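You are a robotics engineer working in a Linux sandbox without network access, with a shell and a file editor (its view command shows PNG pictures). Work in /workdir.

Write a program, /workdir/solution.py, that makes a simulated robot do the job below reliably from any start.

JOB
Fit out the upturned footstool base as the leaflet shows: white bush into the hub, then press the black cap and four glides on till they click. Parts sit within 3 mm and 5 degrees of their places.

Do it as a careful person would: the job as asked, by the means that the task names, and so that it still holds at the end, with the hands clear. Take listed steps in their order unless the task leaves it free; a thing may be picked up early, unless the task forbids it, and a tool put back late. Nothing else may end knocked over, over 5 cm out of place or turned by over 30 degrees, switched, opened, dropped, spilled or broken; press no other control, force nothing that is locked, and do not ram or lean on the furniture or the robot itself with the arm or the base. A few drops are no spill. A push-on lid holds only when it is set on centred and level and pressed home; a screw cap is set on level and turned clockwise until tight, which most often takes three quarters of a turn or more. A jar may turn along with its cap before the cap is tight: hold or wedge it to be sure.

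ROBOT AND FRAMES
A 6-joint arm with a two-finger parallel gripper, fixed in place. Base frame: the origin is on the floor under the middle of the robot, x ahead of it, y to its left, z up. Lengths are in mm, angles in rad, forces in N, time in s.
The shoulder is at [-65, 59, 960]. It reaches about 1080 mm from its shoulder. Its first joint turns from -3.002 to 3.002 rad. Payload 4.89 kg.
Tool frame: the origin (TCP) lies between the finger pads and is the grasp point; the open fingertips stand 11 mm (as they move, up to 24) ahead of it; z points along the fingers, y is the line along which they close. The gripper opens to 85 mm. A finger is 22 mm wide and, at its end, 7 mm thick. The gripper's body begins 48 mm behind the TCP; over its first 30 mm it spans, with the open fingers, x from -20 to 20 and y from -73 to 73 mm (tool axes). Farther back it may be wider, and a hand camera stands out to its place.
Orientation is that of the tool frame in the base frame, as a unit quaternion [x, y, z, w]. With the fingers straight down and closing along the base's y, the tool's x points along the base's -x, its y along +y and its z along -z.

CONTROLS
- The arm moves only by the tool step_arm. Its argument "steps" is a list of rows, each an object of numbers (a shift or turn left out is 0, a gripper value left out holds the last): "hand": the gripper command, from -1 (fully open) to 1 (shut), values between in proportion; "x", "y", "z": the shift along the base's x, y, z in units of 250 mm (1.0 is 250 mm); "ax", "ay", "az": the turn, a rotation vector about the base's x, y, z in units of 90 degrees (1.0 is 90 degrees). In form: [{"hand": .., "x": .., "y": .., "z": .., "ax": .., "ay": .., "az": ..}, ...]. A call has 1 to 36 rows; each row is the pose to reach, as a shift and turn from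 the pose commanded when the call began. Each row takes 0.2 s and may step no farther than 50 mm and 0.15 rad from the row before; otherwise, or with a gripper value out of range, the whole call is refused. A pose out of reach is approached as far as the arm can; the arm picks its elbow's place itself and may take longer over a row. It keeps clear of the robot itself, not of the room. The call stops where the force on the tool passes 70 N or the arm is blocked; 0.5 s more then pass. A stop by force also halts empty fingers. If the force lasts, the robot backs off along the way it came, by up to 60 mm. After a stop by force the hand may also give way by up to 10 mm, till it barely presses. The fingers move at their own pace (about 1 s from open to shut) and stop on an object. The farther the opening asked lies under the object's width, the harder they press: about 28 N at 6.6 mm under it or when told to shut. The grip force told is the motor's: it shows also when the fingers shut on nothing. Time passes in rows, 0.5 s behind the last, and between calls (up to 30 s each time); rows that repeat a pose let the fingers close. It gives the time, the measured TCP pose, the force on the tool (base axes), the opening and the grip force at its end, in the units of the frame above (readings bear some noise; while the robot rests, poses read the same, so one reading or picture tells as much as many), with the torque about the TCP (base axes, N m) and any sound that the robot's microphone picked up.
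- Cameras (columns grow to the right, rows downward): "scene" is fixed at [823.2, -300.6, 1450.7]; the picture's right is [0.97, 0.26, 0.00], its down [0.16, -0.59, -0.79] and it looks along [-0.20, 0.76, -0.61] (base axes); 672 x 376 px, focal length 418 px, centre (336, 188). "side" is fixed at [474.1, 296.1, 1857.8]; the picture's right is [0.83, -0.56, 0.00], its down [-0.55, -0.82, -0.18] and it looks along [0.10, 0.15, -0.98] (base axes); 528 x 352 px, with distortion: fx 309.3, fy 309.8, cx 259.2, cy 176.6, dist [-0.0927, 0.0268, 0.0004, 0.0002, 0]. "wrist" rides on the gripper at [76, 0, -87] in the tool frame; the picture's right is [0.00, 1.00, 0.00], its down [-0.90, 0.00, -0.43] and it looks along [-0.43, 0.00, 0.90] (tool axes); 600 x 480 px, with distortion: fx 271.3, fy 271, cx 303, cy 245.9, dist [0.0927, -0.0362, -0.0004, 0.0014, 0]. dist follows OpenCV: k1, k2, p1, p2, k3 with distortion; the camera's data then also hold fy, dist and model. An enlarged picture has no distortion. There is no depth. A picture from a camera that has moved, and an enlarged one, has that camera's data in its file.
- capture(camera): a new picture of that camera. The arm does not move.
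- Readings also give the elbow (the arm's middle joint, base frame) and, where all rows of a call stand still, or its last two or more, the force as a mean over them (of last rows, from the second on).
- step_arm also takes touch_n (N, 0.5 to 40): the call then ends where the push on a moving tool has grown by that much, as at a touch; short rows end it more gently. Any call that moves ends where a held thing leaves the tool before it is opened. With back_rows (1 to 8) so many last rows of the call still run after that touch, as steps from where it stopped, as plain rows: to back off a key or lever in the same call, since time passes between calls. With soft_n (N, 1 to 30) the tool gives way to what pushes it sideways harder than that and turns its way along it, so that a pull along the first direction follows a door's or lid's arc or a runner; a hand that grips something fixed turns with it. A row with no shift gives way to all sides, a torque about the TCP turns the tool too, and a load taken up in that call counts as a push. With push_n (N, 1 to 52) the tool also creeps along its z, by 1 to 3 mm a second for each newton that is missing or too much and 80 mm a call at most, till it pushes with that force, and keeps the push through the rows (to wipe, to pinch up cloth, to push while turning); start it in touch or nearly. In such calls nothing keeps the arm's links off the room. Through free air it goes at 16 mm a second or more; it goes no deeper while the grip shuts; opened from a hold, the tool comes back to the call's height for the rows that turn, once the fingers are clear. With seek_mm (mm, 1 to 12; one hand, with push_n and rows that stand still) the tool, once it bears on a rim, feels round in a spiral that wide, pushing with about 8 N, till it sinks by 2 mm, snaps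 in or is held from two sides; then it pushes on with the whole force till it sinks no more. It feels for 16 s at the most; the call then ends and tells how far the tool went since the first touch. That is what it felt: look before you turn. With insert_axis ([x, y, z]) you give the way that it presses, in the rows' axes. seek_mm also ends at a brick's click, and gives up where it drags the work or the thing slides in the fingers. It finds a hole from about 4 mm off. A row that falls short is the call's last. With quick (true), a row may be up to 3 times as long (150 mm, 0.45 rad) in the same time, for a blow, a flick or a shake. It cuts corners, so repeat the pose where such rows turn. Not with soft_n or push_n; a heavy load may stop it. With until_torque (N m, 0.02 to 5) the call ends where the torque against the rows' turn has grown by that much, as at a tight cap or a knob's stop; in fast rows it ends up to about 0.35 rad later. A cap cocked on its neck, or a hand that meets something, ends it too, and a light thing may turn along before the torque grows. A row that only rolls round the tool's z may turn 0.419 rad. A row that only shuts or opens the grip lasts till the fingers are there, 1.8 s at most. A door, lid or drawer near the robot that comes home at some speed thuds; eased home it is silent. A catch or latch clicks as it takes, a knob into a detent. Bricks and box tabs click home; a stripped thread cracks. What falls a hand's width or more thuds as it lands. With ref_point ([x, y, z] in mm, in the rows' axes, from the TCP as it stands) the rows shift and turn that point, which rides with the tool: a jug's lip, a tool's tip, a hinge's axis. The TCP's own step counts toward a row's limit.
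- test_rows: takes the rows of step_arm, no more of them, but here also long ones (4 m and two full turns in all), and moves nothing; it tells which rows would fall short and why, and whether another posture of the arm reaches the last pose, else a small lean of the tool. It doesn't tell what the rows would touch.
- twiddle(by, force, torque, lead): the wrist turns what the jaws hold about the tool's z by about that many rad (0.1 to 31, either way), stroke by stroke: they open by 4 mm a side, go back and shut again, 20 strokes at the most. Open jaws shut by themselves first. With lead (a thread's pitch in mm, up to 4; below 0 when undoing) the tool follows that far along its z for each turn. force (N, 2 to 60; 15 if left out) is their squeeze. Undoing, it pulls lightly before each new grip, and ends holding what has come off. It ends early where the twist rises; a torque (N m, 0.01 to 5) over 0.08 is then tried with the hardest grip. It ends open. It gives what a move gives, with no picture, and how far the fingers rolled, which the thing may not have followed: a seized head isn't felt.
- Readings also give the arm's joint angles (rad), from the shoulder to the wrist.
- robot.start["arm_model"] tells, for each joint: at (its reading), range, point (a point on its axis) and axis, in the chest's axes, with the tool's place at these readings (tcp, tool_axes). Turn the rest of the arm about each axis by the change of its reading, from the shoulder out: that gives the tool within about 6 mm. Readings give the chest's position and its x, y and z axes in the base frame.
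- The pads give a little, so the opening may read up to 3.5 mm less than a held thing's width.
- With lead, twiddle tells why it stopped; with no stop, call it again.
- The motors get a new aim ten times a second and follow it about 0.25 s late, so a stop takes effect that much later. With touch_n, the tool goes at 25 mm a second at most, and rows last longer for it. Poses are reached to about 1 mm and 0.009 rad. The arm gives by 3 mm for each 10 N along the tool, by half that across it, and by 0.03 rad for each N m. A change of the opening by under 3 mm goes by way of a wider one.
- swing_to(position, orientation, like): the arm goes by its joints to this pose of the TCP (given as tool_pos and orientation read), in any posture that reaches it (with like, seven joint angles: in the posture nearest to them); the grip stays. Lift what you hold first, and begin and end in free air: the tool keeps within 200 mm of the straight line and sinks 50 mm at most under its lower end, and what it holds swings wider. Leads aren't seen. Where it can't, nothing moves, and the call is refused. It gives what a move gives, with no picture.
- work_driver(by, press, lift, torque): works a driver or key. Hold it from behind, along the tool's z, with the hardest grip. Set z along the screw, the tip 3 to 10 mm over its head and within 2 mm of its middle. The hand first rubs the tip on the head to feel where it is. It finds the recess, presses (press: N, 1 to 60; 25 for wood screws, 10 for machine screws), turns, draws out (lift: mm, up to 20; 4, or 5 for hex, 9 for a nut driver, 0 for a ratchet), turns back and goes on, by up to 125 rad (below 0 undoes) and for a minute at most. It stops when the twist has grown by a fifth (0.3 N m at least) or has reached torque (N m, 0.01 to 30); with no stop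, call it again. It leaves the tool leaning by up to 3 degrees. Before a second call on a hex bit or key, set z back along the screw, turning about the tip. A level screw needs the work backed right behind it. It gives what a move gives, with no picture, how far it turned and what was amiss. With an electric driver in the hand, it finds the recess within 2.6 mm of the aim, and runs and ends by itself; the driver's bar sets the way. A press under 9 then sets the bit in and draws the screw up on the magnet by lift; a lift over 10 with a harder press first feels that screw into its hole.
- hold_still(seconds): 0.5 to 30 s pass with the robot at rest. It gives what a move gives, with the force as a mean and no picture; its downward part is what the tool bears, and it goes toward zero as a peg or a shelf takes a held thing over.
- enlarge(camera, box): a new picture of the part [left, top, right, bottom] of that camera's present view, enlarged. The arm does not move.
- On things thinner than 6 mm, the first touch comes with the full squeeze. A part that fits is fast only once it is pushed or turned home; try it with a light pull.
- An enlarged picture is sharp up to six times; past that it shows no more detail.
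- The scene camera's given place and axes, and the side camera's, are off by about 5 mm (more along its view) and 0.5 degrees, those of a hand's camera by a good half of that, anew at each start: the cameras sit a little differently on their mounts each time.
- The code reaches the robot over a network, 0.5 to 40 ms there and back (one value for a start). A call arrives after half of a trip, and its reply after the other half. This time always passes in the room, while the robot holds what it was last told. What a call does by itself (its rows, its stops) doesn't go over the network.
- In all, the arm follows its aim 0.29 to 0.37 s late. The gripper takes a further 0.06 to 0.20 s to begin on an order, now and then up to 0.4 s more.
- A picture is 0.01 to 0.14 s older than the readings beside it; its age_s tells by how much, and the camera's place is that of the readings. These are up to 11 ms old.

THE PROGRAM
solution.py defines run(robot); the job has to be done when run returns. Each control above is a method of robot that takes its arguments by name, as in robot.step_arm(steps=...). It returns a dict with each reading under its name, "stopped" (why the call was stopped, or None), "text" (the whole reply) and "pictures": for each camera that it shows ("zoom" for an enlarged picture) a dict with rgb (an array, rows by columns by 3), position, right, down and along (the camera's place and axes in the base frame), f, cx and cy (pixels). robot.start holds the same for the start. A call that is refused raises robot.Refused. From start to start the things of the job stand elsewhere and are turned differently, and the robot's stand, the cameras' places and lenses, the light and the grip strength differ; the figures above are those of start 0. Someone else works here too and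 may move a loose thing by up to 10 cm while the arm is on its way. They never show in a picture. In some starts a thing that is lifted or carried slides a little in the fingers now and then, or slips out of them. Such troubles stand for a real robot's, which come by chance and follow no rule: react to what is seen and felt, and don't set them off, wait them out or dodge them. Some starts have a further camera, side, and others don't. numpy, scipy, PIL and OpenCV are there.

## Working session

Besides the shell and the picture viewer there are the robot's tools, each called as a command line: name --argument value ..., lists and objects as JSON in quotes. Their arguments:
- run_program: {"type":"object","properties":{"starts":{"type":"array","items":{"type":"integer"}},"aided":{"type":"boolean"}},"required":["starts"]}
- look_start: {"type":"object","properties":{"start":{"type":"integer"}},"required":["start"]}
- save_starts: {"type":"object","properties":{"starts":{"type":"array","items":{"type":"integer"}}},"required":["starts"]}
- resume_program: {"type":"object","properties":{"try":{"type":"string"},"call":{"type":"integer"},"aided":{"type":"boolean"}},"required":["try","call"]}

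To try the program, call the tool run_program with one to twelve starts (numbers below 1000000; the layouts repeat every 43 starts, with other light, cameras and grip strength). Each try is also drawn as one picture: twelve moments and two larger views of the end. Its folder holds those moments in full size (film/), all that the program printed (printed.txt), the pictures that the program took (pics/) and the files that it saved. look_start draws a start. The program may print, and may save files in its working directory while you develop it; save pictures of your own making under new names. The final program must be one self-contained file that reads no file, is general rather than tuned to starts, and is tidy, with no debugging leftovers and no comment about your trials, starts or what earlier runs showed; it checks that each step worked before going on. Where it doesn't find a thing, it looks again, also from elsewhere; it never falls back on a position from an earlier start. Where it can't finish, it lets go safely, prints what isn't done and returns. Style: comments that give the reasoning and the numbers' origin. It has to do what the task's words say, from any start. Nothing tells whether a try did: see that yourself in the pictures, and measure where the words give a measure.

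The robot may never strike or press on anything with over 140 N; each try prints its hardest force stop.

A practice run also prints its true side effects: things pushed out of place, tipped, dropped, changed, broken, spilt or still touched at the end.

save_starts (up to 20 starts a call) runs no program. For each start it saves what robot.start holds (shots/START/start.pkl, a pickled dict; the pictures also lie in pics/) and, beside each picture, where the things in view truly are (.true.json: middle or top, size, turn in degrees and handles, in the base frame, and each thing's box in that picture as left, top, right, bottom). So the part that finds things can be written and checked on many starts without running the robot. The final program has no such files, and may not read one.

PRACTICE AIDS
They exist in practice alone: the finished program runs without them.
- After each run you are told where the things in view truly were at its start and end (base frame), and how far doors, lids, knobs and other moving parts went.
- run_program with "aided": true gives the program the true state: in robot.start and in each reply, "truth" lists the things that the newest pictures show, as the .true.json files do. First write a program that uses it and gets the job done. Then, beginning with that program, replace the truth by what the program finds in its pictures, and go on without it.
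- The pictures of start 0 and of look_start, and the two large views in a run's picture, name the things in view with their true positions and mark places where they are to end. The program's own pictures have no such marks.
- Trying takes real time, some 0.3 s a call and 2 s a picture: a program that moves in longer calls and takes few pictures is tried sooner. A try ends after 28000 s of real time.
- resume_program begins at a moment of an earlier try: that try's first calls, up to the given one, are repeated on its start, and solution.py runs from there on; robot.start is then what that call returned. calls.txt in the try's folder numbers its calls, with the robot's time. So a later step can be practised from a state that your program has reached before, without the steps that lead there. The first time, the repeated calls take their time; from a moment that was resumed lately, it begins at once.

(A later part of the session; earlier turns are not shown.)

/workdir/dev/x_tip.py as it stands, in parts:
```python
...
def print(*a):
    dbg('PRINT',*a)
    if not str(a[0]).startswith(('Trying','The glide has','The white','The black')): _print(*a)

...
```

```bash
cd /workdir; cat dev/p6_motion.py dev/p4_things.py; grep -h "touch\| press" runs/033_start73/dbg.txt runs/031_start69/dbg.txt
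```

```text
# ------------------------------------------------------------------------------------------------------ getting about

# Balls (x, y, z, radius) in the tool frame around the camera, the box opposite it and the gripper's body.
HOUSINGS = np.array([(85, 0, -98, 32), (-58, 0, -110, 36), (0, 0, -115, 45), (0, 0, -160, 45), (0, 0, -205, 45)], float)


@lru_cache(maxsize=None)
def hand_balls(opening):
    """The hand as balls in the tool frame: those of the housings, and points all over the fingers and the palm."""
    points = []
    for (low, high), spacing in zip(finger_boxes(opening), (6, 9, 12, 18) * 2):
        ticks = [np.linspace(a, b, int(np.ceil((b - a) / spacing)) + 1) for a, b in zip(low, high)]
        points.append(np.stack(np.meshgrid(*ticks), axis=-1).reshape(-1, 3))
    points = np.concatenate(points)
    return np.concatenate([np.column_stack([points, np.zeros(len(points))]), HOUSINGS])


@lru_cache(maxsize=None)
def hand_corners(opening):
    """A few of those balls, the ones that stand out most."""
    corners = [(x, y, z, 0) for box in finger_boxes(opening) for x in box[:, 0] for y in box[:, 1] for z in box[:, 2]]
    return np.concatenate([corners, HOUSINGS])


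class Pilot:
    """Takes the tool from pose to pose without touching what the site holds."""

    def __init__(self, arm, site):
        self.arm, self.site = arm, site
        self.held = None              # the part in the fingers, with its pose in the tool frame

    def clearances(self, poses, opening, without=None, held=None):
        """For each pose, the least distance from the hand, the wrist and a held part to anything."""
        balls = hand_balls(round(opening))
        if held is not None:
            rims = held.kind.shape.rim_points(held.centre, held.axis)
            balls = np.concatenate([balls, np.pad(rims, ((0, 0), (0, 1)))])
        placed = np.array([np.concatenate([np.column_stack([p + balls[:, :3] @ R.T, balls[:, 3]]),
                                           self.arm.link_balls(p, R)]) for p, R in poses], np.float32)
        return np.min(self.site.distance(placed[..., :3], without) - placed[..., 3], axis=1)

    def _raised(self, p, R, height):
        """The pose lifted to a height, and drawn in toward the robot as far as the arm's reach asks."""
        p = np.array([p[0], p[1], max(p[2], height)])
        roll = self.arm.roll(p, R)
        while self.arm.slack(p, R) < 15 and np.hypot(*(p - self.arm.root)[:2]) > 400:
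            p = p - 5 * unit((p - self.arm.root) * [1, 1, 0])
        return p, self.arm.rolled(p, R[:, 2], roll)

    def _routes(self, p, R):
        """Lists of waypoints, the shortest first: straight, then up, over and down."""
        p0, R0 = self.arm.aim_p, self.arm.aim_R
        yield [(p, R)]
        if self.held is not None:
            # A part is carried low for as long as there is room, and only lifted beside the base.
            outward = (p0 - self.site.base.centre) * [1, 1, 0]
            for radius in (RING_RADIUS + 70, RING_RADIUS + 100):
                beside = p0 + unit(outward) * min(0, radius - np.linalg.norm(outward)), R0
                for height in self.site.origin[2] + np.array([160, 185]):
                    yield [beside, self._raised(*beside, height), self._raised(p, R, height), (p, R)]
        for back_out, back_in in ((0, 0), (60, 0), (0, 60), (60, 60), (130, 130)):
            first, last = (p0 - back_out * R0[:, 2], R0), (p - back_in * R[:, 2], R)
            for height in self.site.origin[2] + np.array([90, 160, 210, 270, 350]):
                yield [first, self._raised(*first, height), self._raised(*last, height), last, (p, R)]
        # From under the ring, the way up only begins after a step aside.
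        for side in fan([np.pi / 2], 8) if self.held is not None else ():
            first, height = (p0 + 30 * side, R0), self.site.origin[2] + 185
            yield [first, self._raised(*first, height), self._raised(p, R, height), (p, R)]

    def _margin(self, route, opening):
        """How far a route stays beyond the clearance asked: 1 mm at its ends, growing to 15 mm away from them."""
        poses = [(self.arm.aim_p, self.arm.aim_R)]
        for p, R in route:
            poses += self.arm.line(p, R, start=poses[-1], shift=12)
        if any(self.arm.slack(p, R) < 3 for p, R in poses[1:]):
            return -np.inf
        steps = [np.linalg.norm(b[0] - a[0]) + 60 * np.linalg.norm(b[1] - a[1]) for a, b in zip(poses, poses[1:])]
        way = np.concatenate([[0], np.cumsum(steps)])
        clearances = self.clearances(poses, opening, held=self.held)
        asked = np.minimum(15, 1 + 0.1 * np.minimum(way, way[-1] - way))
        # From a start in touch with something, it is enough not to come any closer.
        asked = np.where(way < 40, np.minimum(asked, clearances[0] - 0.5), asked)
        return np.min(np.where(clearances < np.minimum(asked, 1), -np.inf, clearances - asked))

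    def route(self, p, R, opening=None):
        """The first clear route to a pose, or else the least tight one. None if all of them touch something."""
        best, best_margin = None, -np.inf
        for route in self._routes(p, R):
            margin = self._margin(route, self.arm.width if opening is None else opening)
            if margin > best_margin:
                best, best_margin = route, margin
            if margin >= 0:
                break
        return best

    def travel(self, p, R, route=None):
        route = route or self.route(p, R)
        if route is None:
            raise Setback("there is no clear way for the arm")
        for p, R in route:         # a call for each leg, so that no corner is cut
            there = np.linalg.norm(p - self.arm.aim_p) < 0.01 and np.linalg.norm(R - self.arm.aim_R) < 1e-4
            if not there and not self.arm.move(p, R):
                raise Setback(f"the arm was stopped on its way ({self.arm.reply['stopped']})")

    def sight_room(self, point, camera):
        """How far the base and the leaflet stay from the line of sight to a point."""
        ray = point + np.arange(30.0, 200.0, 5.0)[:, None] * unit(camera - point)
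        return min(self.site.base.distance(ray).min(), self.site.leaflet_distance(ray).min())

    def viewpoint(self, point, camera, span):
        """A pose that puts the camera at a place, with span mm around a point in view and clear of the fingers."""
        half_angle = np.arctan(span / 2 / np.linalg.norm(point - camera))
        options = []
        for pointing in -fan((0.2, 0.4, 0.6), 8, with_upright=True):
            for azimuth in np.arange(16) * np.pi / 8:
                R = attitude(heading(azimuth), pointing)
                right, down, along = CAMERA_AXES @ ((point - camera) @ R)
                if abs(right) < 0.55 * along and -0.55 * along < down < 0.08 * along:
                    p = camera - R @ CAMERA_AT
                    if self.arm.reaches(p, R):
                        roll_change = abs(self.arm.roll(p, R) - self.arm.roll(self.arm.aim_p, self.arm.aim_R))
                        cost = 3 * angle_between(pointing, -UP) + 0.5 * roll_change + abs(right) / along
                        cut_off = max(0, half_angle - np.arctan(down / along) - 0.72)      # the picture's top edge
                        options.append((cost + 8 * cut_off, p, R))
        for _, p, R in sorted(options, key=lambda option: option[0])[:40]:
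            if self.clearances([(p, R)], FULL_OPENING, held=self.held)[0] > 20:
                return p, R
        return None


def overhead(arm, point, height, camera_side, lean=0.0):
    """The pose at a height over a point and aimed at it, leaning outward by lean or by as much as the reach asks."""
    outward = unit((point - arm.root) * [1, 1, 0])
    for tilt in np.arange(lean, 0.8, 0.04):
        pointing = outward * np.sin(tilt) - UP * np.cos(tilt)
        p, R = point - height * pointing, attitude(camera_side, pointing)
        if arm.reaches(p, R):
            return p, R
    raise Trouble("the work is out of reach")


# --------------------------------------------------------------------------------------------------------- calibration

def sightings(views, base, reach):
    """Where the views show the seats: (view, seat, pixel) for each one whose outline is found."""
    found = []
    for view in views:
        for k in range(5):
            shape = HUB if k == 4 else SOCKET
            if view.shows(shape.rim_points(base.seat(k), UP)).mean() > 0.85:
                fit = sight(view, shape, base.seat(k), reach)
                if fit.share > 0.45:
                    found.append((view, k, view.project(fit.centre)))
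    return found


def calibrate(views, base):
    """Solves for the camera's mounting error and the base's pose together, from views with the hand turned about."""
    state = np.array([0, 0, 0, 0, 0, 0, *base.centre, base.yaw])

    def residuals(state):
        errors = [state[:3] / 30, state[3:6] * 10]            # the mounting error is known to be small
        for view, k, pixel in seen:
            view.remount(state[:6])
            seat = Base(state[6:9], state[9]).seat(k)
            errors.append((view.project(seat) - pixel) / view.pixels_per_mm(seat))
        return np.concatenate(errors)

    for reach in (16, 3):
        seen = sightings(views, Base(state[6:9], state[9]), reach)
        if len(seen) < 10:
            return None
        state = optimize.least_squares(residuals, state, loss="soft_l1", f_scale=0.3,
                                       x_scale=[1, 1, 1, 0.003, 0.003, 0.003, 1, 1, 1, 0.01]).x
        errors = residuals(state)
    dbg('calib', len(seen), state[:3], np.degrees(state[3:6]), state[6:9], np.degrees(state[9]), np.percentile(np.abs(errors), 80), np.abs(errors).max())  #D
    return (state[:6], Base(state[6:9], state[9])) if np.percentile(np.abs(errors), 80) < 0.6 else None


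# ----------------------------------------------------------------------------------------------------- the job's things

# A kind of part. Its axis points up when it is fitted, and heights count from its centre.
#   count: how many the job has            band: the heights between which the fingers hold it
#   home: its centre's height over its seat when it is fitted      entry: the same when it first meets the seat
#   rests: the tilts in degrees at which it lies still (upside down aside), each with the greatest tilt from which
#          it falls back there when let go, some way short of where its centre of mass would pass over the edge
Kind = namedtuple("Kind", "name shape count band home entry rests")

BUSH = Kind("white bush",
            Shape([(10.35, -11.2, CRISP), (11.1, -12, CRISP), (13.3, -12, CRISP), (14.05, -11.2, CRISP),
                   (14.05, 3.1, CRISP), (19.3, 3.1, CRISP), (20, 4.1, CRISP), (20, 11.1, CRISP), (19.25, 12, CRISP),
                   (11.1, 12, CRISP), (10.35, 11.1, CRISP)]),
            count=1, band=(4.0, 11.0), home=-3.1, entry=28.0, rests=((0, 20), (69, 100)))
CAP = Kind("black cap",
           Shape([(0, 1, ROUND), (10.2, 1, ROUND), (10.2, -6.2, ROUND), (11, -7, CRISP), (15.4, -7, ROUND),
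                  (15.95, -6.4, ROUND), (15.95, 5, ROUND), (15.4, 6.3, SHADED), (14, 7, ROUND), (0, 7, ROUND)]),
           count=1, band=(-6.4, 5.0), home=15.7, entry=23.0, rests=((0, 35), (90, 100)))
GLIDE = Kind("glide",
             Shape([(0, -11, ROUND), (4.7, -11, SHADED), (6, -9.3, ROUND), (6, 0.2, ROUND), (12.45, 0.2, CRISP),
                    (12.4, 8.8, ROUND), (12.15, 9.95, SHADED), (11.4, 10.7, ROUND), (10.3, 11, ROUND), (0, 11, ROUND)]),
             count=4, band=(0.2, 9.2), home=-0.2, entry=11.0, rests=((0, 0), (57, 62), (95, 107)))
KINDS = (BUSH, CAP, GLIDE)

Part = namedtuple("Part", "kind centre axis")

# The seats, with heights from their top faces. The hub has its steel post in the middle.
SOCKET = Shape([(0, -13.2, ROUND), (12.5, -13.2, ROUND), (12.5, -0.9, CRISP), (11.7, 0, CRISP), (7.25, 0, CRISP),
                (6.5, -0.9, CRISP), (6.5, -12, ROUND), (0, -12, ROUND)], spacing=1.0)
POST = [(10, 14.4, ROUND), (8, 16.1, CRISP), (0, 16.1, ROUND)]
HUB_WALL = [(0, -18.5, ROUND), (26, -18.5, ROUND), (26, -1, CRISP), (25, 0, CRISP)]
HUB = Shape(HUB_WALL + [(15.35, 0, CRISP), (14.5, -0.9, ROUND), (14.5, -16, ROUND), (10, -16, ROUND)] + POST)
BUSHED_HUB = Shape(HUB_WALL + [(19.3, 0, ROUND), (20, 1, CRISP), (20, 8, CRISP), (19.25, 8.9, CRISP),
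                               (11.1, 8.9, CRISP), (10, 7.6, ROUND)] + POST)

# The base and the board under it; heights from the board's top.
RING_RADIUS, TUBE_RADIUS, RING_HEIGHT = 137.1, 9.0, 83.6
SOCKET_HEIGHT, HUB_HEIGHT = 96.5, 74.3
SPOKE_RADIUS, SPOKE_CURVE = 8.0, np.polynomial.Polynomial.fit([25, 75, 125], [26, 35, 67], 2)      # height by radius
PLATE_HALF, PLATE_THICKNESS = 85.0, 5.0
BOARD_HALF, BOARD_THICKNESS = np.array([310.0, 170.0]), 11.0
STRIP_AT, STRIP_HALF = np.array([230.0, -50.0]), np.array([15.0, 43.0, 16.0])       # the two wooden strips
LEAFLET_WIDTH, BENCH_HALF = 420.0, 590.0


def chroma(rgb):
    """Log colour ratios: (green against red and blue, red against blue)."""
    r, g, b = np.moveaxis(np.log(np.asarray(rgb) + 10.0), -1, 0)
    return np.stack([g - (r + b) / 2, r - b], axis=-1)
 touch [0.14, -0.38, 0.09] [0.3, 0.4, -0.1] stopped in row 17: the force o 0
 press 14 [-0.06, 0.52, 0.09] [-0.8, -0.6, 2.0] stopped in row 5: the force on 0
 touch [-0.3, -0.08, -0.08] [0.2, 0.1, 0.3] stopped in row 17: the force o 0
 press 14 [-0.3, 0.12, -0.08] [0.0, 0.4, 0.7] stopped in row 4: the force on 0
 touch [1.47, 0.03, 1.48] [-0.7, -0.1, 1.0] stopped in row 9: the force on 0
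 press 14 [1.17, 0.03, 0.18] [-0.1, -0.5, 0.7] stopped in row 5: the force on 1
 touch [-0.44, 0.54, 0.28] [0.4, -0.1, 1.3] stopped in row 10: the force o 1
 press 14 [-0.14, 0.54, 0.28] [0.3, -0.1, 0.6] stopped in row 5: the force on 1
 touch [0.88, 0.1, 1.08] [-0.4, 0.2, -0.5] stopped in row 10: the force o 1
 press 14 [0.68, 0.2, 0.28] [-1.2, -0.4, 0.5] stopped in row 5: the force on 1
 touch [-0.54, -1.19, 0.38] [-0.7, -0.7, 0.4] stopped in row 10: the force o 1
 press 14 [0.16, -0.19, 0.28] [-0.5, 0.5, 1.1] stopped in row 5: the force on 1
 touch [-0.6, -1.02, 0.68] [-0.1, 0.6, -0.3] stopped in row 10: the force o 1
 press 14 [-0.3, -0.82, 0.38] [0.2, 0.1, 0.9] stopped in row 5: the force on 1
```

```bash
cd /workdir; cat > solution.py <<'E'
import numpy as np
def run(robot):
    s=robot.start
    print(s['text'][:700])
    z0=s['tool_pos'][2]
    h=1-2*26/85
    r=robot.step_arm(steps=[dict(hand=h,z=-49.6*(i+1)/17/250) for i in range(17)],touch_n=4)
    print(r['text'][:900]); print('down',z0-r['tool_pos'][2])
    r=robot.hold_still(seconds=0.5); print(r['text'][:500])
    r=robot.step_arm(steps=[dict(hand=h,z=-2*(i+1)/250) for i in range(4)],touch_n=4)
    print(r['text'][:900]); print('down',z0-r['tool_pos'][2])
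    r=robot.step_arm(steps=[dict(hand=h,z=-2*(i+1)/250) for i in range(4)],touch_n=14)
    print(r['text'][:900]); print('down',z0-r['tool_pos'][2])
    r=robot.step_arm(steps=[dict(hand=h,z=10*(i+1)/250) for i in range(4)])
E
```

```text
(no output)
```

resume_program --try "032_start73" --call 126

```text
start 73: the program ran to its end; ended at 173 s after 5 calls; force stops 0; side effects: none; picture: runs/034_start73/film.png
truly, at the start (base frame, mm): white hub bush middle [496.0, 740.0, 763.0], turned 23.0 degrees; black post cap middle [698.0, 182.0, 758.0], turned 163.0 degrees; grey foot glide middle [372.0, 663.0, 762.0], turned -80.0 degrees; grey foot glide middle [308.0, 614.0, 762.0], turned -74.0 degrees; grey foot glide middle [819.0, 308.0, 762.0], turned -113.0 degrees; grey foot glide middle [729.0, 357.0, 762.0], turned -143.0 degrees
truly, at the end (base frame, mm): white hub bush middle [559.0, 445.0, 822.0], turned 10.0 degrees; black post cap middle [698.0, 182.0, 758.0], turned 163.0 degrees; grey foot glide middle [372.0, 663.0, 762.0], turned -80.0 degrees; grey foot glide middle [308.0, 614.0, 762.0], turned -74.0 degrees; grey foot glide middle [819.0, 308.0, 762.0], turned -113.0 degrees; grey foot glide middle [729.0, 357.0, 762.0], turned -143.0 degrees; footstool base middle [559.0, 446.0, 799.0], turned -45.0 degrees; footstool job board middle [559.0, 445.0, 753.0], turned -45.0 degrees; footstool leaflet middle [782.0, 654.0, 873.0], turned -50.0 degrees
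ent: [-0.01, 0.01, -0.01]
grip_width: 26.6
grasp_force: 0.1
joint angles: [0.527, 0.511, 0.0, 1.541, 2.054, 1.566, 0.005]
elbow: [234.5, 109.8, 1329.4]
joints allow a turn about the tool's z of: [2.967, -2.967]
chest position: [-0.0, -0.0, 960.0]
chest axes: [[1.0, 0.0, 0.0], [0.0, 1.0, 0.0], [0.0, 0.0, 1.0]]
time_s: 167.9
tool_pos: [559.5, 447.0, 857.7]
orientation: [-0.259, 0.966, 0.003, 0.0]
force: [-0.3, -0.1, -0.2]
moment: [-0.03, 0.01, -0.03]
grip_width: 26.6
grasp_force: 0.1
joint angles: [0.527, 0.572, 0.0, 1.587, 2.161, 1.566, 0.003]
elbow: [253.6, 120.7, 1316.7]
joints allow a turn about the tool's z of: [2.967, -2.967]
chest position: [-0.0, -0.0, 960.0]
chest axes: [[1.0, 0.0, 0.0], [0.0, 1.0, 0.0], [0.0, 0.0, 1.0]]
stopped in row 17: the force on the tool changed by as much as was asked; the commanded pose now lies on the row's line, as far along as the tool got
down 48.69999999999993
time_s: 169.0
tool_pos: [559.5, 447.0, 857.8]
orientation: [-0.259, 0.966, 0.003, 0.0]
force: [0.5, 0.6, 0.3]
mean force: [-0.2, 0.12, 0.58]
moment: [0.02, -0.03, 0.02]
grip_width: 26.6
grasp_force: 0.0
joint angles: [0.527, 0.572, 0.0, 1.587, 2.161, 1.566, 0.003]
elbow: [253.6, 120.7, 1316.7]
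chest position: [-0.0, -0.0, 960.0]
chest axes: [[1.0, 0.0, 0.0], [0.0, 1.0, 0.0], [0.0, 0.0, 1.0]]
time_s: 170.0
tool_pos: [559.3, 447.1, 857.7]
orientation: [-0.259, 0.966, 0.002, -0.001]
force: [0.0, -0.3, 0.0]
moment: [0.01, -0.02, 0.01]
grip_width: 26.6
grasp_force: 0.1
joint angles: [0.527, 0.572, 0.0, 1.587, 2.161, 1.567, 0.005]
elbow: [253.6, 120.7, 1316.7]
joints allow a turn about the tool's z of: [2.967, -2.967]
chest position: [-0.0, -0.0, 960.0]
chest axes: [[1.0, 0.0, 0.0], [0.0, 1.0, 0.0], [0.0, 0.0, 1.0]]
stopped in row 3: the force on the tool changed by as much as was asked; the commanded pose now lies on the row's line, as far along as the tool got
down 48.69999999999993
time_s: 171.6
tool_pos: [559.2, 446.9, 857.7]
orientation: [-0.258, 0.966, 0.0, 0.001]
force: [-0.8, 0.4, 1.3]
moment: [-0.08, 0.0, 0.02]
grip_width: 26.6
grasp_force: 0.2
joint angles: [0.529, 0.572, 0.0, 1.587, 2.161, 1.571, 0.005]
elbow: [253.6, 120.7, 1316.7]
joints allow a turn about the tool's z of: [2.967, -2.967]
chest position: [-0.0, -0.0, 960.0]
chest axes: [[1.0, 0.0, 0.0], [0.0, 1.0, 0.0], [0.0, 0.0, 1.0]]
stopped in row 4: the force on the tool changed by as much as was asked; the commanded pose now lies on the row's line, as far along as the tool got
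down 48.69999999999993
```

```bash
cd /workdir; ls runs/032_start73/pics | head -80; sed -n 1,115p runs/032_start73/calls.txt | awk '{printf "%s:%s ", $1,$4}'; echo; head -30 runs/033_start73/dbg.txt | cut -c1-220
```

```text
000_scene.json
000_scene.png
000_side.json
000_side.png
000_wrist.json
000_wrist.png
004_wrist.json
004_wrist.png
008_wrist.json
008_wrist.png
009_zoom.json
009_zoom.png
010_zoom.json
010_zoom.png
011_zoom.json
011_zoom.png
012_zoom.json
012_zoom.png
013_zoom.json
013_zoom.png
017_wrist.json
017_wrist.png
018_zoom.json
018_zoom.png
019_zoom.json
019_zoom.png
020_zoom.json
020_zoom.png
025_wrist.json
025_wrist.png
026_zoom.json
026_zoom.png
027_zoom.json
027_zoom.png
028_zoom.json
028_zoom.png
032_wrist.json
032_wrist.png
033_zoom.json
033_zoom.png
034_zoom.json
034_zoom.png
035_zoom.json
035_zoom.png
036_zoom.json
036_zoom.png
040_wrist.json
040_wrist.png
044_zoom.json
044_zoom.png
047_zoom.json
047_zoom.png
051_zoom.json
051_zoom.png
055_zoom.json
055_zoom.png
059_zoom.json
059_zoom.png
062_zoom.json
062_zoom.png
066_zoom.json
066_zoom.png
070_zoom.json
070_zoom.png
073_zoom.json
073_zoom.png
077_zoom.json
077_zoom.png
081_zoom.json
081_zoom.png
084_zoom.json
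084_zoom.png
088_zoom.json
088_zoom.png
092_zoom.json
092_zoom.png
095_zoom.json
095_zoom.png
099_zoom.json
099_zoom.png
1:step_arm 2:step_arm 3:hold_still 4:capture 5:step_arm 6:hold_still 7:capture 8:enlarge 9:enlarge 10:enlarge 11:enlarge 12:enlarge 13:step_arm 14:hold_still 15:capture 16:enlarge 17:enlarge 18:enlarge 19:step_arm 20:step_arm 21:hold_still 22:capture 23:enlarge 24:enlarge 25:enlarge 26:step_arm 27:hold_still 28:capture 29:enlarge 30:enlarge 31:enlarge 32:enlarge 33:step_arm 34:hold_still 35:capture 36:step_arm 37:hold_still 38:enlarge 39:step_arm 40:hold_still 41:enlarge 42:step_arm 43:hold_still 44:enlarge 45:step_arm 46:hold_still 47:enlarge 48:step_arm 49:hold_still 50:enlarge 51:step_arm 52:hold_still 53:enlarge 54:step_arm 55:hold_still 56:enlarge 57:step_arm 58:hold_still 59:enlarge 60:step_arm 61:hold_still 62:enlarge 63:step_arm 64:hold_still 65:enlarge 66:step_arm 67:hold_still 68:enlarge 69:step_arm 70:hold_still 71:enlarge 72:step_arm 73:hold_still 74:enlarge 75:step_arm 76:hold_still 77:enlarge 78:step_arm 79:hold_still 80:enlarge 81:step_arm 82:hold_still 83:enlarge 84:step_arm 85:hold_still 86:enlarge 87:step_arm 88:hold_still 89:enlarge 90:step_arm 91:hold_still 92:enlarge 93:step_arm 94:hold_still 95:enlarge 96:step_arm 97:step_arm 98:step_arm 99:step_arm 100:hold_still 101:enlarge 102:step_arm 103:step_arm 104:step_arm 105:step_arm 106:step_arm 107:step_arm 108:hold_still 109:enlarge 110:step_arm 111:step_arm 112:step_arm 113:hold_still 114:enlarge 115:enlarge 
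calib 15 [1.1, -0.63, 3.63] [-0.32, -0.03, -0.06] [558.44, 445.71, 750.98] 0.02 0.07 0.2
site [557.44, 444.71, 750.98] [0.71, -0.71, 0.0] [176.0, 0.0, -288.0, 340.0]
spots 21 ([147.0, 549.0], 0.11) ([99.0, 585.0], 0.14) ([228.0, 585.0], 0.18) ([258.0, 612.0], 0.14) ([312.0, 615.0], 0.77) ([269.0, 633.0], 0.14) ([289.0, 644.0], 0.15) ([313.0, 666.0], 0.1) ([331.0, 689.0], 0.12)
 insp [312.17, 614.56, 758.98] 22 ('glide', 1.0, 50, 16) ('glide', 0.7, 19, 51) ('glide', 0.69, 18, 49)
 insp [311.17, 614.7, 756.59] 23 ('k cap', 0.76, 37, 23) ('glide', 0.89, 34, 1) ('glide', 0.78, 26, 49)
   both glide [307.04, 614.73, 761.84] 0.59 0.98 89.5 TRUE glide d=[-1.0, 0.7, -0.2] tilt 0
spots 24 ([367.0, 370.0], 0.24) ([251.0, 376.0], 0.11) ([287.0, 392.0], 0.24) ([331.0, 405.0], 0.26) ([300.0, 438.0], 0.24) ([237.0, 449.0], 0.1) ([267.0, 470.0], 0.22) ([239.0, 498.0], 0.22) ([233.0, 577.0], 0.1) ([306.
spots 25 ([276.0, 640.0], 0.11) ([295.0, 650.0], 0.11) ([373.0, 661.0], 0.78) ([319.0, 672.0], 0.13) ([337.0, 696.0], 0.16) ([382.0, 738.0], 0.17) ([484.0, 746.0], 0.2) ([403.0, 757.0], 0.17) ([422.0, 783.0], 0.13)
 insp [372.52, 660.91, 758.98] 26 ('glide', 0.9, 44, 15) ('glide', 0.96, 42, 7) ('glide', 0.94, 40, 7)
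 insp [373.82, 659.97, 754.96] 27 ('glide', 0.91, 36, 0) ('glide', 0.87, 32, 0) ('glide', 0.72, 28, 178)
   both glide [371.75, 663.49, 761.83] 0.78 0.97 87.5 TRUE glide d=[-0.3, 0.5, -0.2] tilt 0
spots 28 ([368.0, 666.0], 0.73) ([608.0, 667.0], 0.18) ([574.0, 686.0], 0.16) ([584.0, 712.0], 0.15) ([603.0, 745.0], 0.19) ([498.0, 746.0], 0.75) ([415.0, 761.0], 0.12) ([456.0, 766.0], 0.11)
 insp [497.8, 745.63, 758.98] 29 (' bush', 0.99, 152, 0) (' bush', 0.91, 124, 13) (' bush', 0.9, 113, 15)
 insp [496.13, 739.83, 762.02] 30 (' bush', 0.97, 154, 0) (' bush', 0.6, 34, 62) (' bush', 0.6, 33, 63)
   both white bush [496.19, 739.73, 762.58] 0.16 0.99 312.0 TRUE  bush d=[0.2, -0.3, -0.4] tilt 0
spots 31 ([501.0, 237.0], 0.21) ([364.0, 260.0], 0.18) ([457.0, 281.0], 0.23) ([373.0, 302.0], 0.17) ([429.0, 309.0], 0.23) ([399.0, 340.0], 0.26) ([362.0, 376.0], 0.22)
spots 32 ([721.0, 541.0], 0.17) ([733.0, 575.0], 0.15) ([687.0, 582.0], 0.13) ([660.0, 609.0], 0.17) ([644.0, 623.0], 0.16) ([686.0, 638.0], 0.25)
spots 33 ([619.0, 120.0], 0.22) ([559.0, 131.0], 0.19) ([602.0, 137.0], 0.21) ([576.0, 163.0], 0.24) ([496.0, 182.0], 0.12) ([697.0, 182.0], 0.59) ([549.0, 190.0], 0.24) ([475.0, 208.0], 0.17) ([519.0, 219.0], 0.25) ([47
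 insp [734.01, 362.72, 758.98] 34 ('glide', 0.94, 40, 2) ('glide', 0.69, 25, 179) ('glide', 0.64, 13, 47)
 insp [729.66, 357.86, 760.32] 35 ('glide', 0.98, 48, 32) ('glide', 0.98, 43, 0) ('glide', 0.73, 29, 178)
   both glide [728.64, 357.19, 762.01] 2.15 0.85 63.0 TRUE glide d=[-0.4, 0.2, 0.0] tilt 0
 insp [697.01, 181.72, 758.98] 36 ('k cap', 0.94, 63, 34) ('k cap', 0.93, 62, 34) ('k cap', 0.84, 49, 41)
 insp [700.63, 184.4, 763.5] 37 ('k cap', 0.94, 64, 30) ('k cap', 0.92, 60, 33) ('k cap', 0.8, 36, 0)
   both black cap [697.72, 182.0, 757.67] 0.25 0.8 73.5 TRUE t cap d=[-0.3, -0.0, -0.3] tilt 0
spots 38 ([822.0, 306.0], 0.72) ([729.0, 357.0], 0.75) ([856.0, 410.0], 0.2) ([804.0, 450.0], 0.19) ([837.0, 457.0], 0.24) ([778.0, 477.0], 0.23) ([888.0, 494.0], 0.16) ([851.0, 505.0], 0.19) ([813.0, 508.0], 0.23)
 insp [822.36, 306.07, 758.98] 39 ('glide', 1.0, 55, 18) ('glide', 0.93, 47, 15) ('glide', 0.86, 34, 5)
 insp [822.22, 305.62, 755.37] 40 ('glide', 0.98, 43, 0) ('glide', 0.74, 21, 66) ('glide', 0.57, 6, 35)
   both glide [818.54, 308.29, 761.86] 1.55 0.95 84.5 TRUE glide d=[-0.5, 0.3, -0.1] tilt 0
PICK white bush [496.19, 739.73, 762.98] tilt 0.0 lean 15.0 cam -0.26 held [1.94, 0.0, 23.74] [-0.26, 0.0, -0.97] 56.0
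 pre 41 0.92 [-0.46, 0.12, -0.21] TRUE  bush d=[-0.3, -0.2, -0.2] tilt 0
```

```bash
cd /workdir; cat dev/p2_view.py dev/p3_shape.py
```

```text
# ----------------------------------------------------------------------------------------------------------- pictures

class View:
    """A picture with its camera's pose. A view of the wrist camera also knows where the fingers are."""

    def __init__(self, picture, tcp=None, opening=None, mount=None):
        self.rgb = picture["rgb"]
        self.size = np.array(self.rgb.shape[1::-1])
        self.smooth = cv2.GaussianBlur(self.rgb.astype(np.float32), (0, 0), 0.9)
        self.grain = np.median(np.linalg.norm(self.smooth[::3, 2:] - self.smooth[::3, :-2], axis=-1))   # over 2 px
        self.focal = np.array([picture["f"], picture.get("fy", picture["f"])], float)
        self.centre = np.array([picture["cx"], picture["cy"]], float) - 0.5     # pixel 0 spans 0 to 1
        self.dist = picture.get("dist")
        self.told_position = np.array(picture["position"], float)
        self.told_axes = unit([picture["right"], picture["down"], picture["along"]])
        self.tcp, self.opening = tcp, opening
        self.depths = None
        self.tool = self.told_axes.T @ CAMERA_AXES      # steadier than the orientation reading
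        self.remount(np.zeros(6) if mount is None else mount)

    def remount(self, mount):
        """Applies the mounting error: a shift and a rotation vector, in the camera's axes."""
        self.position = self.told_position + mount[:3] @ self.told_axes
        self.axes = turn(mount[3:]).T @ self.told_axes

    def project(self, points):
        local = (points - self.position) @ self.axes.T
        xy = local[..., :2] / np.maximum(local[..., 2:], 1.0)
        if self.dist is not None:
            r2 = np.minimum(np.sum(xy ** 2, axis=-1, keepdims=True), 2.5)
            xy = xy * (1 + self.dist[0] * r2 + self.dist[1] * r2 ** 2)
        return xy * self.focal + self.centre

    def pixels_per_mm(self, point):
        return self.focal[0] / ((point - self.position) @ self.axes[2])

    def screen(self, balls):
        """Takes note of balls (x, y, z, radius) that hide what lies behind them."""
        self.depths = np.full(self.rgb.shape[:2], np.inf, np.float32)
        depths = (balls[:, :3] - self.position) @ self.axes[2]
        for k in np.argsort(-depths)[:np.sum(depths > 30)]:
            middle = np.round(self.project(balls[k, :3])).astype(int)
            radius = int((balls[k, 3] + 1) * self.focal[0] / depths[k])
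            cv2.circle(self.depths, middle.tolist(), radius, float(depths[k]), -1)

    def shows(self, points):
        """Which points lie in the picture and not behind the hand or a screen."""
        uv = self.project(points)
        seen = np.all((uv > 2) & (uv < self.size - 3), axis=-1)
        if self.depths is not None:
            column, row = np.moveaxis(np.clip(uv, 0, self.size - 1).astype(int), -1, 0)
            seen &= (points - self.position) @ self.axes[2] < self.depths[row, column]
        if self.tcp is not None:
            eye = ((self.position - self.tcp) @ self.tool).astype(np.float32)
            ray = ((points - self.position) @ self.tool).astype(np.float32)
            ray[np.abs(ray) < 1e-6] = 1e-6
            for low, high in finger_boxes(self.opening).astype(np.float32):
                a, b = (low - 0.5 - eye) / ray, (high + 0.5 - eye) / ray
                enter, leave = np.minimum(a, b).max(axis=-1), np.maximum(a, b).min(axis=-1)
                seen &= ~((enter < leave) & (enter < 1) & (leave > 0))
        return seen

    def colours(self, points):
        uv = self.project(points).astype(np.float32).reshape(-1, points.shape[-2], 2)
        out = cv2.remap(self.smooth, uv[..., 0], uv[..., 1], cv2.INTER_LINEAR, borderMode=cv2.BORDER_REPLICATE)
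        return out.reshape(points.shape)


def plane_grid(centre, half, step, normal=UP):
    """Points on a plane through centre. On a level one, rows run along y and columns along x."""
    ticks = np.arange(-half, half, step)
    return np.stack(np.meshgrid(ticks, ticks), axis=-1) @ frame_about(normal)[:, :2].T + np.asarray(centre, float)


class Eye:
    """The wrist camera, with its mounting error once that is known."""

    def __init__(self, arm):
        self.arm = arm
        self.mount = np.zeros(6)
        self.lens = arm.robot.start["pictures"]["wrist"]

    def whole(self):
        self.arm.settle()
        return self._view(self.arm.robot.capture(camera="wrist"), "wrist")

    def close(self, point, span):
        """An enlarged picture of span mm around point."""
        self.arm.settle()
        local = CAMERA_AXES @ ((point - self.arm.p) @ self.arm.R - CAMERA_AT)
        size = np.array(self.lens["rgb"].shape[1::-1])
        middle = local[:2] / local[2] * self.lens["f"] + [self.lens["cx"], self.lens["cy"]]
        half = size / 2 * np.clip(self.lens["f"] * span / local[2] / size[1], 1 / 6, 1)    # sharp up to six times
        middle = np.clip(middle, half, size - half)
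        box = [int(round(v)) for v in (*(middle - half), *(middle + half))]
        return self._view(self.arm.robot.enlarge(camera="wrist", box=box), "zoom")

    def _view(self, reply, key):
        return View(reply["pictures"][key], self.arm.p, self.arm.width, self.mount)


# ------------------------------------------------------------------------------------------------ shapes and their fit

# How a corner shows: only where it bounds the silhouette, as a change of shade that wanders with the light (good for
# finding a part but not for measuring it), or as a true edge from any side.
ROUND, SHADED, CRISP = 0, 1, 2


class Shape:
    """A solid of revolution. Its profile runs anticlockwise through corners: (radius, height, how it shows)."""

    def __init__(self, profile, spacing=1.5):
        corners = np.array(profile, float)
        r, h = corners[:, 0], corners[:, 1]
        self.corners = corners  #D
        self.radius, self.low, self.high = r.max(), h.min(), h.max()
        sides = np.roll(corners[:, :2], -1, axis=0) - corners[:, :2]
        normals = unit(sides[:, ::-1] * [1, -1])
        rims, walls, skin = [], [], []
        for k in range(len(corners)):
            for phi in np.linspace(0, 2 * np.pi, int(2 * np.pi * r[k] / spacing), endpoint=False):
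                rims.append((r[k], h[k], phi, corners[k, 2], *normals[k - 1], *normals[k]))
            count = int(np.linalg.norm(sides[k]) / spacing)
            for t in (np.arange(count) + 0.5) / max(count, 1):
                at = corners[k, :2] + t * sides[k]
                if at[0] > 0:
                    skin += [(*at, phi, *normals[k]) for phi in np.arange(12) * np.pi / 6]
                    if normals[k, 0] > 0.3:
                        walls.append((*at, *normals[k], *unit(sides[k])))
        self.rims, self.walls, self.skin = np.array(rims).T, np.array(walls).reshape(-1, 6).T, np.array(skin).T
        # The section as a bitmap of 0.1 mm cells, shrunk a little so that a ray may graze the surface.
        section = np.zeros((int((self.high - self.low) * 10) + 9, int(self.radius * 10) + 9), np.uint8)
        cv2.fillPoly(section, [np.round(np.column_stack([r, h - self.low + 0.4]) * 10).astype(np.int32)], 1)
        self.section = cv2.erode(section, np.ones((3, 3), np.uint8)).astype(bool)

    def _unhidden(self, points, eye):
        steps = np.array([0.7, 1.5, 3, 5, 7, 9.5, 12, 15, 18, 22, 26, 31])[:, None, None]
        x, y, z = np.moveaxis(points + steps * unit(eye - points), -1, 0)
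        row = np.clip((z - self.low + 0.4) * 10 + 0.5, 0, self.section.shape[0] - 1).astype(int)
        column = np.minimum(np.hypot(x, y) * 10 + 0.5, self.section.shape[1] - 1).astype(int)
        return ~self.section[row, column].any(axis=0)

    def outline(self, centre, axis, camera, least=CRISP):
        """Points on the edges seen from camera, and for each the direction across the edge and the line of sight."""
        frame = frame_about(axis)
        eye = (camera - centre) @ frame
        r, h, phi, shows, r0, h0, r1, h1 = self.rims
        cos, sin = np.cos(phi), np.sin(phi)
        out, up = eye[0] * cos + eye[1] * sin - r, eye[2] - h
        faces = (r0 * out + h0 * up > 0).astype(int) + (r1 * out + h1 * up > 0)      # how many face the camera
        keep = (faces == 1) | ((faces == 2) & (shows >= least))
        points = [np.column_stack([r * cos, r * sin, h])[keep]]
        tangents = [np.column_stack([-sin, cos, 0 * h])[keep]]
        # A wall shows two straight lines, where the line of sight grazes it.
        r, h, nr, nh, tr, th = self.walls
        reach = (r - nh * (eye[2] - h) / nr) / max(np.hypot(eye[0], eye[1]), 1e-6)
        keep = np.abs(reach) < 1
        for sign in (-1, 1):
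            phi = np.arctan2(eye[1], eye[0]) + sign * np.arccos(np.clip(reach, -1, 1))
            cos, sin = np.cos(phi), np.sin(phi)
            points.append(np.column_stack([r * cos, r * sin, h])[keep])
            tangents.append(np.column_stack([tr * cos, tr * sin, th])[keep])
        points, tangents = np.concatenate(points), np.concatenate(tangents)
        keep = self._unhidden(points, eye)
        points, tangents = points[keep], tangents[keep]
        return centre + points @ frame.T, unit(np.cross(points - eye, tangents)) @ frame.T

    def surface(self, centre, axis, camera):
        """Points on the faces seen from camera."""
        frame = frame_about(axis)
        eye = (camera - centre) @ frame
        r, h, phi, nr, nh = self.skin
        points = np.column_stack([r * np.cos(phi), r * np.sin(phi), h])
        normals = np.column_stack([nr * np.cos(phi), nr * np.sin(phi), nh])
        keep = (np.sum(normals * unit(eye - points), axis=1) > 0.3) & self._unhidden(points, eye)
        return centre + points[keep] @ frame.T

    def rim_points(self, centre, axis, every=5):
        """A sparse set of points on all the rims."""
        r, h, phi = self.rims[:3, ::every]
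        return centre + np.column_stack([r * np.cos(phi), r * np.sin(phi), h]) @ frame_about(axis).T

    def drop(self, axis):
        """How far the shape reaches below its centre."""
        return np.max(self.rims[0] * np.hypot(axis[0], axis[1]) - self.rims[1] * axis[2])


def edge_field(view, grid, step):
    """The picture's edges on a grid, as complex numbers: twice the gradient's angle, with a length up to 1.

    Doubling the angle makes light-to-dark and dark-to-light alike, and lets unrelated edges cancel in a sum.
    """
    colours = cv2.GaussianBlur(view.colours(grid), (0, 0), 0.7)
    dy, dx = np.gradient(colours, axis=(0, 1))
    field = np.mean((dx + 1j * dy) ** 2, axis=-1)
    seen = np.kron(view.shows(grid[::2, ::2]), np.ones((2, 2), bool))[:len(grid), :len(grid)]
    noise = np.median(np.abs(field[seen])) if seen.any() else 1.0
    return (seen * field / (np.abs(field) + 8 * noise + step ** 2)).astype(np.complex64)


def best_shift(field, grid, step, camera, points, normals, reach):
    """Slides an outline over an edge field by up to reach. Returns the summed agreement and the best shift."""
    corner = grid[0, 0]
    sides = unit([grid[0, 1] - corner, grid[1, 0] - corner])
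    normal = np.cross(*sides)
    on_plane = camera + (points - camera) * ((corner - camera) @ normal / ((points - camera) @ normal))[:, None]
    cells = int(reach / step)
    column, row = np.clip(np.round((on_plane - corner) @ sides.T / step).astype(int), cells, len(grid) - cells - 1).T
    windows = np.lib.stride_tricks.sliding_window_view(field, (2 * cells + 1,) * 2)[row - cells, column - cells]
    phase = np.exp(-2j * np.arctan2(normals @ sides[1], normals @ sides[0])).astype(np.complex64)
    agreement = np.einsum("k,kij->ij", phase, windows).real
    i, j = np.unravel_index(np.argmax(agreement), agreement.shape)
    return agreement[i, j], np.array([j - cells, i - cells]) * step @ sides


def measure_edges(view, points, normals, reach):
    """For the points of an outline that the view shows: how far off, along its normal, the picture's edge lies.

    Returns those points, their normals, the offsets and whether an edge was found within reach at all.
    """
    seen = view.shows(points)
    points, normals = points[seen], normals[seen]
    if len(points) == 0:
        return points, normals, np.zeros(0), np.zeros(0, bool)
    step = 0.5 / view.pixels_per_mm(points[0])
    count = int(reach / step) + 4
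    ticks = np.arange(-count, count + 1) * step
    probes = points[:, None] + ticks[:, None] * normals[:, None]
    colours = view.colours(probes)
    slope = np.linalg.norm(colours[:, 4:] - colours[:, :-4], axis=-1)
    # An edge that crosses the outline also changes the colour along it, and does not count.
    along = 2 * step * unit(np.cross(normals, points - view.position))[:, None]
    drift = np.linalg.norm(view.colours(probes[:, 3:-3] + along) - view.colours(probes[:, 3:-3] - along), axis=-1)
    before, here, after = slope[:, :-2], slope[:, 1:-1], slope[:, 2:]
    ticks = ticks[3:-3]
    peak = (here >= before) & (here > after) & (here > 1.0 + 2.5 * view.grain) & (drift < 0.45 * here)
    best = np.argmax(peak * np.sqrt(here) * np.exp(-0.8 * (ticks / reach) ** 2), axis=1)
    pick = np.arange(len(points)), best
    between = 0.5 * (before[pick] - after[pick]) / np.minimum(before[pick] - 2 * here[pick] + after[pick], -1e-6)
    return points, normals, ticks[best] + np.clip(between, -1, 1) * step, peak[pick]


def robust_step(jacobian, offsets, reach, spread):
    """A least-squares step that discounts far edges. spread is how far each unknown may be expected to move."""
    step = np.zeros(len(spread))
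    for _ in range(4):
        weights = 1 / (1 + ((offsets - jacobian @ step) / (0.3 * reach)) ** 2)
        weighted = jacobian.T * weights
        step = np.linalg.solve(weighted @ jacobian + np.diag((reach / np.array(spread)) ** 2), weighted @ offsets)
    return step


def edge_hits(view, shape, centre, axis):
    """How many points of the outline lie on an edge of the picture, and how many should."""
    points, normals = shape.outline(centre, axis, view.position, SHADED)
    found = measure_edges(view, points, normals, 0.35 + 0.5 / view.pixels_per_mm(centre))[3]
    return found.sum(), max(len(found), 0.4 * len(points), 1)


class Fit(namedtuple("Fit", "centre axis hits count")):
    """A fitted pose, with how much of its outline was found."""

    @property
    def share(self):
        return self.hits / self.count

    @property
    def merit(self):
        """A pose that explains many edges beats one that explains a few of them as well."""
        return self.hits - 0.5 * self.count


def fit_shape(views, shape, centre, axis, spread=(3, 3, 3, 0.2, 0.2, 0.2), frame=np.eye(3), reach=2.5):
    """Pulls a shape's pose onto the edges in the views. spread holds shifts and turns in the axes of frame."""
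    finest = 0.3 + 0.8 / views[0].pixels_per_mm(centre)
    for reach in np.geomspace(reach, finest, 8):
        rows, offsets = [], []
        for view in views:
            points, normals, offset, found = measure_edges(view, *shape.outline(centre, axis, view.position), reach)
            rows.append(np.hstack([normals @ frame, np.cross(points - centre, normals) @ frame])[found])
            offsets.append(offset[found])
        step = robust_step(np.concatenate(rows), np.concatenate(offsets), reach, spread)
        centre, axis = centre + frame @ step[:3], turn(frame @ step[3:]) @ axis
    return Fit(centre, axis, *np.sum([edge_hits(view, shape, centre, axis) for view in views], axis=0))


FIXED = 1e-4      # the spread of an unknown that is not to move


def sight(view, shape, near, reach):
    """Finds an upright shape of known height within reach of a point."""
    grid = plane_grid(near, shape.radius + reach + 16, 0.5)
    outline = shape.outline(near, UP, view.position)
    _, shift = best_shift(edge_field(view, grid, 0.5), grid, 0.5, view.position, *outline, reach)
    # The fit may move along the line of sight, so that a small error of scale does not spoil it.
    frame = frame_about(unit(near + shift - view.position))
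    fit = fit_shape([view], shape, near + shift, UP, (3, 3, 20, FIXED, FIXED, FIXED), frame, reach=1.2)
    ray = fit.centre - view.position
    return fit._replace(centre=view.position + ray * (near[2] - view.position[2]) / ray[2])
```

```bash
cd /workdir; cat runs/032_start73/pics/009_zoom.json; echo; cat runs/032_start73/pics/004_wrist.json; echo; cat dev/p5_site.py | head -150
```

```text
{"position": [497.9, 393.2, 1171.0], "right": [-0.6665, 0.7456, -0.0035], "down": [0.672, 0.6028, 0.4302], "along": [0.3229, 0.2843, -0.9027], "f": 1625.2, "cx": 696.1, "cy": 149.2, "age_s": 0.078}
{"position": [497.6, 368.0, 1275.1], "right": [-0.639, 0.7692, 0.0001], "down": [0.6938, 0.5764, 0.4317], "along": [0.3321, 0.2759, -0.902], "f": 271.3, "cx": 303.0, "cy": 245.9, "fy": 271.0, "dist": [0.0927, -0.0362, -0.0004, 0.0014, 0], "model": "radial", "age_s": 0.088}


# ------------------------------------------------------------------------------------------------------- the workplace

USUAL_BENCH_HEIGHT = 750.0      # a first guess only; the calibration measures the height


def largest_patch(mask):
    labels, count = ndimage.label(mask)
    return labels == 1 + np.argmax(np.bincount(labels.ravel(), minlength=2)[1:]) if count else mask


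def green_points(view, centre, half, step):
    """The points of a level plane that show the board's green mat."""
    grid = plane_grid(centre, half, step)
    green = chroma(view.colours(grid))[..., 0] - np.median(chroma(view.smooth[::4, ::4])[..., 0])
    mask = ndimage.binary_opening((green > 0.09) & view.shows(grid), iterations=2)
    # The ring and the spokes cut the mat into pieces, which lie close together.
    return grid[mask & largest_patch(ndimage.binary_dilation(mask, iterations=int(25 / step)))]


def tube_outline(points, tangents, radius, camera):
    across = unit(np.cross(points - camera, tangents))
    return np.concatenate([points + radius * across, points - radius * across]), np.concatenate([across, across])


def box_distance(offsets, half):
    """Signed distance to a box. Given (radius, height) as offsets, it is that to a cylinder."""
    beyond = [np.abs(offset) - size for offset, size in zip(offsets, half)]
    return np.sqrt(sum(np.maximum(b, 0) ** 2 for b in beyond)) + np.minimum(np.maximum.reduce(beyond), 0)


def part_distance(points, part):
    """Signed distance to the cylinder around a part."""
    offset = points - part.centre
    height = offset @ part.axis
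    radius = np.sqrt(np.maximum(np.sum(offset ** 2, axis=-1) - height ** 2, 0))
    return box_distance([radius, height], [part.kind.shape.radius, part.kind.shape.high])


class Base(namedtuple("Base", "centre yaw")):
    """The footstool base: the middle of its plate's underside, and the azimuth of its first socket.

    Its seats are numbered: 0 to 3 are the sockets and 4 is the hub.
    """

    def seat(self, k):
        if k == 4:
            return self.centre + UP * HUB_HEIGHT
        return self.centre + UP * SOCKET_HEIGHT + RING_RADIUS * heading(self.yaw + k * np.pi / 2)

    def balls(self):
        """The ring, the spokes, the sockets and the hub as balls (x, y, z, radius)."""
        balls = [(*RING_RADIUS * heading(a) + RING_HEIGHT * UP, TUBE_RADIUS) for a in np.arange(240) * np.pi / 120]
        balls += [(0, 0, z, HUB.radius) for z in np.arange(30, HUB_HEIGHT - 5, 6)]
        for outward in map(heading, self.yaw + np.arange(4) * np.pi / 2):
            balls += [(*r * outward + SPOKE_CURVE(r) * UP, SPOKE_RADIUS) for r in np.arange(28, 130, 3)]
            balls += [(*RING_RADIUS * outward + z * UP, SOCKET.radius) for z in np.arange(75, SOCKET_HEIGHT, 5)]
        return np.array(balls) + [*self.centre, 0]

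    def distance(self, points):
        """Signed distance to the base, with the parts' room on it left free."""
        x, y, z = np.moveaxis((points - self.centre) @ turn(UP * self.yaw), -1, 0)
        along, across = np.maximum(np.abs(x), np.abs(y)), np.minimum(np.abs(x), np.abs(y))     # the nearest spoke
        radius, on_spoke = np.hypot(x, y), np.clip(along, 25, 125)
        spoke = np.sqrt((along - on_spoke) ** 2 + across ** 2 + (0.8 * (z - SPOKE_CURVE(on_spoke))) ** 2)
        return np.minimum.reduce([
            box_distance([(along + across) / np.sqrt(2), z], [PLATE_HALF, PLATE_THICKNESS]),
            box_distance([radius, z], [HUB.radius, HUB_HEIGHT]), box_distance([radius, z], [10, HUB_HEIGHT + HUB.high]),
            box_distance([np.hypot(along - RING_RADIUS, across), z - SOCKET_HEIGHT + 16], [SOCKET.radius, 16]),
            np.hypot(radius - RING_RADIUS, z - RING_HEIGHT) - TUBE_RADIUS, spoke - SPOKE_RADIUS])


def find_base(view, near, reach):
    """The base, roughly: its place by the ring's outline and its turn by the spokes'. None if it is not in view."""
    step = 1.5
    grid = plane_grid(near + UP * RING_HEIGHT, RING_RADIUS + reach + 20, step)
    field = edge_field(view, grid, step)
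    outward = np.array([heading(a) for a in np.arange(120) * np.pi / 60])
    centre_line = near + UP * RING_HEIGHT + RING_RADIUS * outward
    ring = tube_outline(centre_line, np.cross(UP, outward), TUBE_RADIUS, view.position)
    agreement, shift = best_shift(field, grid, step, view.position, *ring, reach)
    if agreement < 0.25 * len(ring[0]):
        return None
    radii = np.arange(35.0, 120.0, 4.0)[:, None]

    def spoke_agreement(azimuth):
        spoke = tube_outline(near + shift + radii * heading(azimuth) + SPOKE_CURVE(radii) * UP,
                             heading(azimuth) + SPOKE_CURVE.deriv()(radii) * UP, SPOKE_RADIUS, view.position)
        return best_shift(field, grid, step, view.position, *spoke, 0)[0]

    by_degree = np.array([spoke_agreement(a) for a in np.radians(np.arange(360))]).reshape(4, 90).sum(axis=0)
    return Base(near + shift, np.radians(np.argmax(by_degree)))


class Site:
    """What is known of the workplace, and how far any point is from it."""

    def __init__(self, view, near, robot_root):
        """Reads the board's place, the bench's colour and the leaflet's place off a view from high above."""
        mat = green_points(view, near, 480, 2.0)
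        if len(mat) < 5000:
            raise Setback("the green board is not in view")
        (x, y), sides, angle = cv2.minAreaRect(mat[:, :2].astype(np.float32))
        if np.abs(np.sort(sides)[::-1] - 2 * BOARD_HALF).max() > 40:
            raise Setback("the green board is not wholly in view")
        back = heading(np.radians(angle) + (np.pi / 2 if sides[0] > sides[1] else 0))
        self.origin = np.array([x, y, near[2]])
        back *= np.sign(back @ (self.origin - robot_root))
        self.axes = np.array([np.cross(back, UP), back, UP])      # to the right, to the back, up
        self.bench = near[2] - BOARD_THICKNESS
        beside = np.array([self.at(u, v) for u in (-420, -380, -340, 340, 380, 420) for v in range(-150, 150, 10)])
        colours = view.colours(beside[view.shows(beside)])
        self.grey, self.brightness = np.median(chroma(colours), axis=0), np.median(colours)
        self.leaflet = self._find_leaflet(view)
        self.base = None
        self.loose = []           # the parts that lie about
        self.filled = []          # (kind, seat) for each part that is on the base

    @property
    def fitted(self):
        return [Part(kind, self.base.seat(k) + UP * kind.home, UP) for kind, k in self.filled]

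    def loose_of(self, kind):
        return [part for part in self.loose if part.kind is kind]

    def at(self, u, v, height=0.0):
        return self.origin + np.array([u, v, height]) @ self.axes

    def local(self, points):
        return np.moveaxis((points - self.origin) @ self.axes.T, -1, 0)

    def _find_leaflet(self, view):
        """The leaflet's foot line v = a + b u, and the span of u that it may cover: (a, b, left, right)."""
        u, v = np.meshgrid(np.arange(-500.0, 500.0, 4.0), np.arange(BOARD_HALF[1] + 4, 330.0, 2.0))
        grid = self.origin + np.stack([u, v, 0 * u - BOARD_THICKNESS], axis=-1) @ self.axes
        seen = view.shows(grid)
        paper = largest_patch(ndimage.binary_closing(seen & (view.colours(grid)[..., 0] > 1.12 * self.brightness)))
        first = paper.argmax(axis=0)
        columns = np.flatnonzero(paper.any(axis=0) & seen[np.maximum(first - 3, 0), np.arange(len(first))])
        if len(columns) < 30:
            return BOARD_HALF[1] + 10, 0.0, -400.0, 400.0          # keep off all the ground behind the board
        u, v = u[0, columns], v[first[columns], 0]
        slopes = np.linspace(-0.35, 0.35, 71)
        feet = np.array([np.percentile(v - slope * u, 5) for slope in slopes])
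        on_line = np.abs(v - slopes[:, None] * u - feet[:, None]) < 4
        best = np.argmax(on_line.sum(axis=1))
        ends = u[on_line[best]]
        # Where an end is hidden, the sheet may reach as far as its full width allows.
        return feet[best], slopes[best], min(ends[0], ends[-1] - LEAFLET_WIDTH), max(ends[-1], ends[0] + LEAFLET_WIDTH)
```

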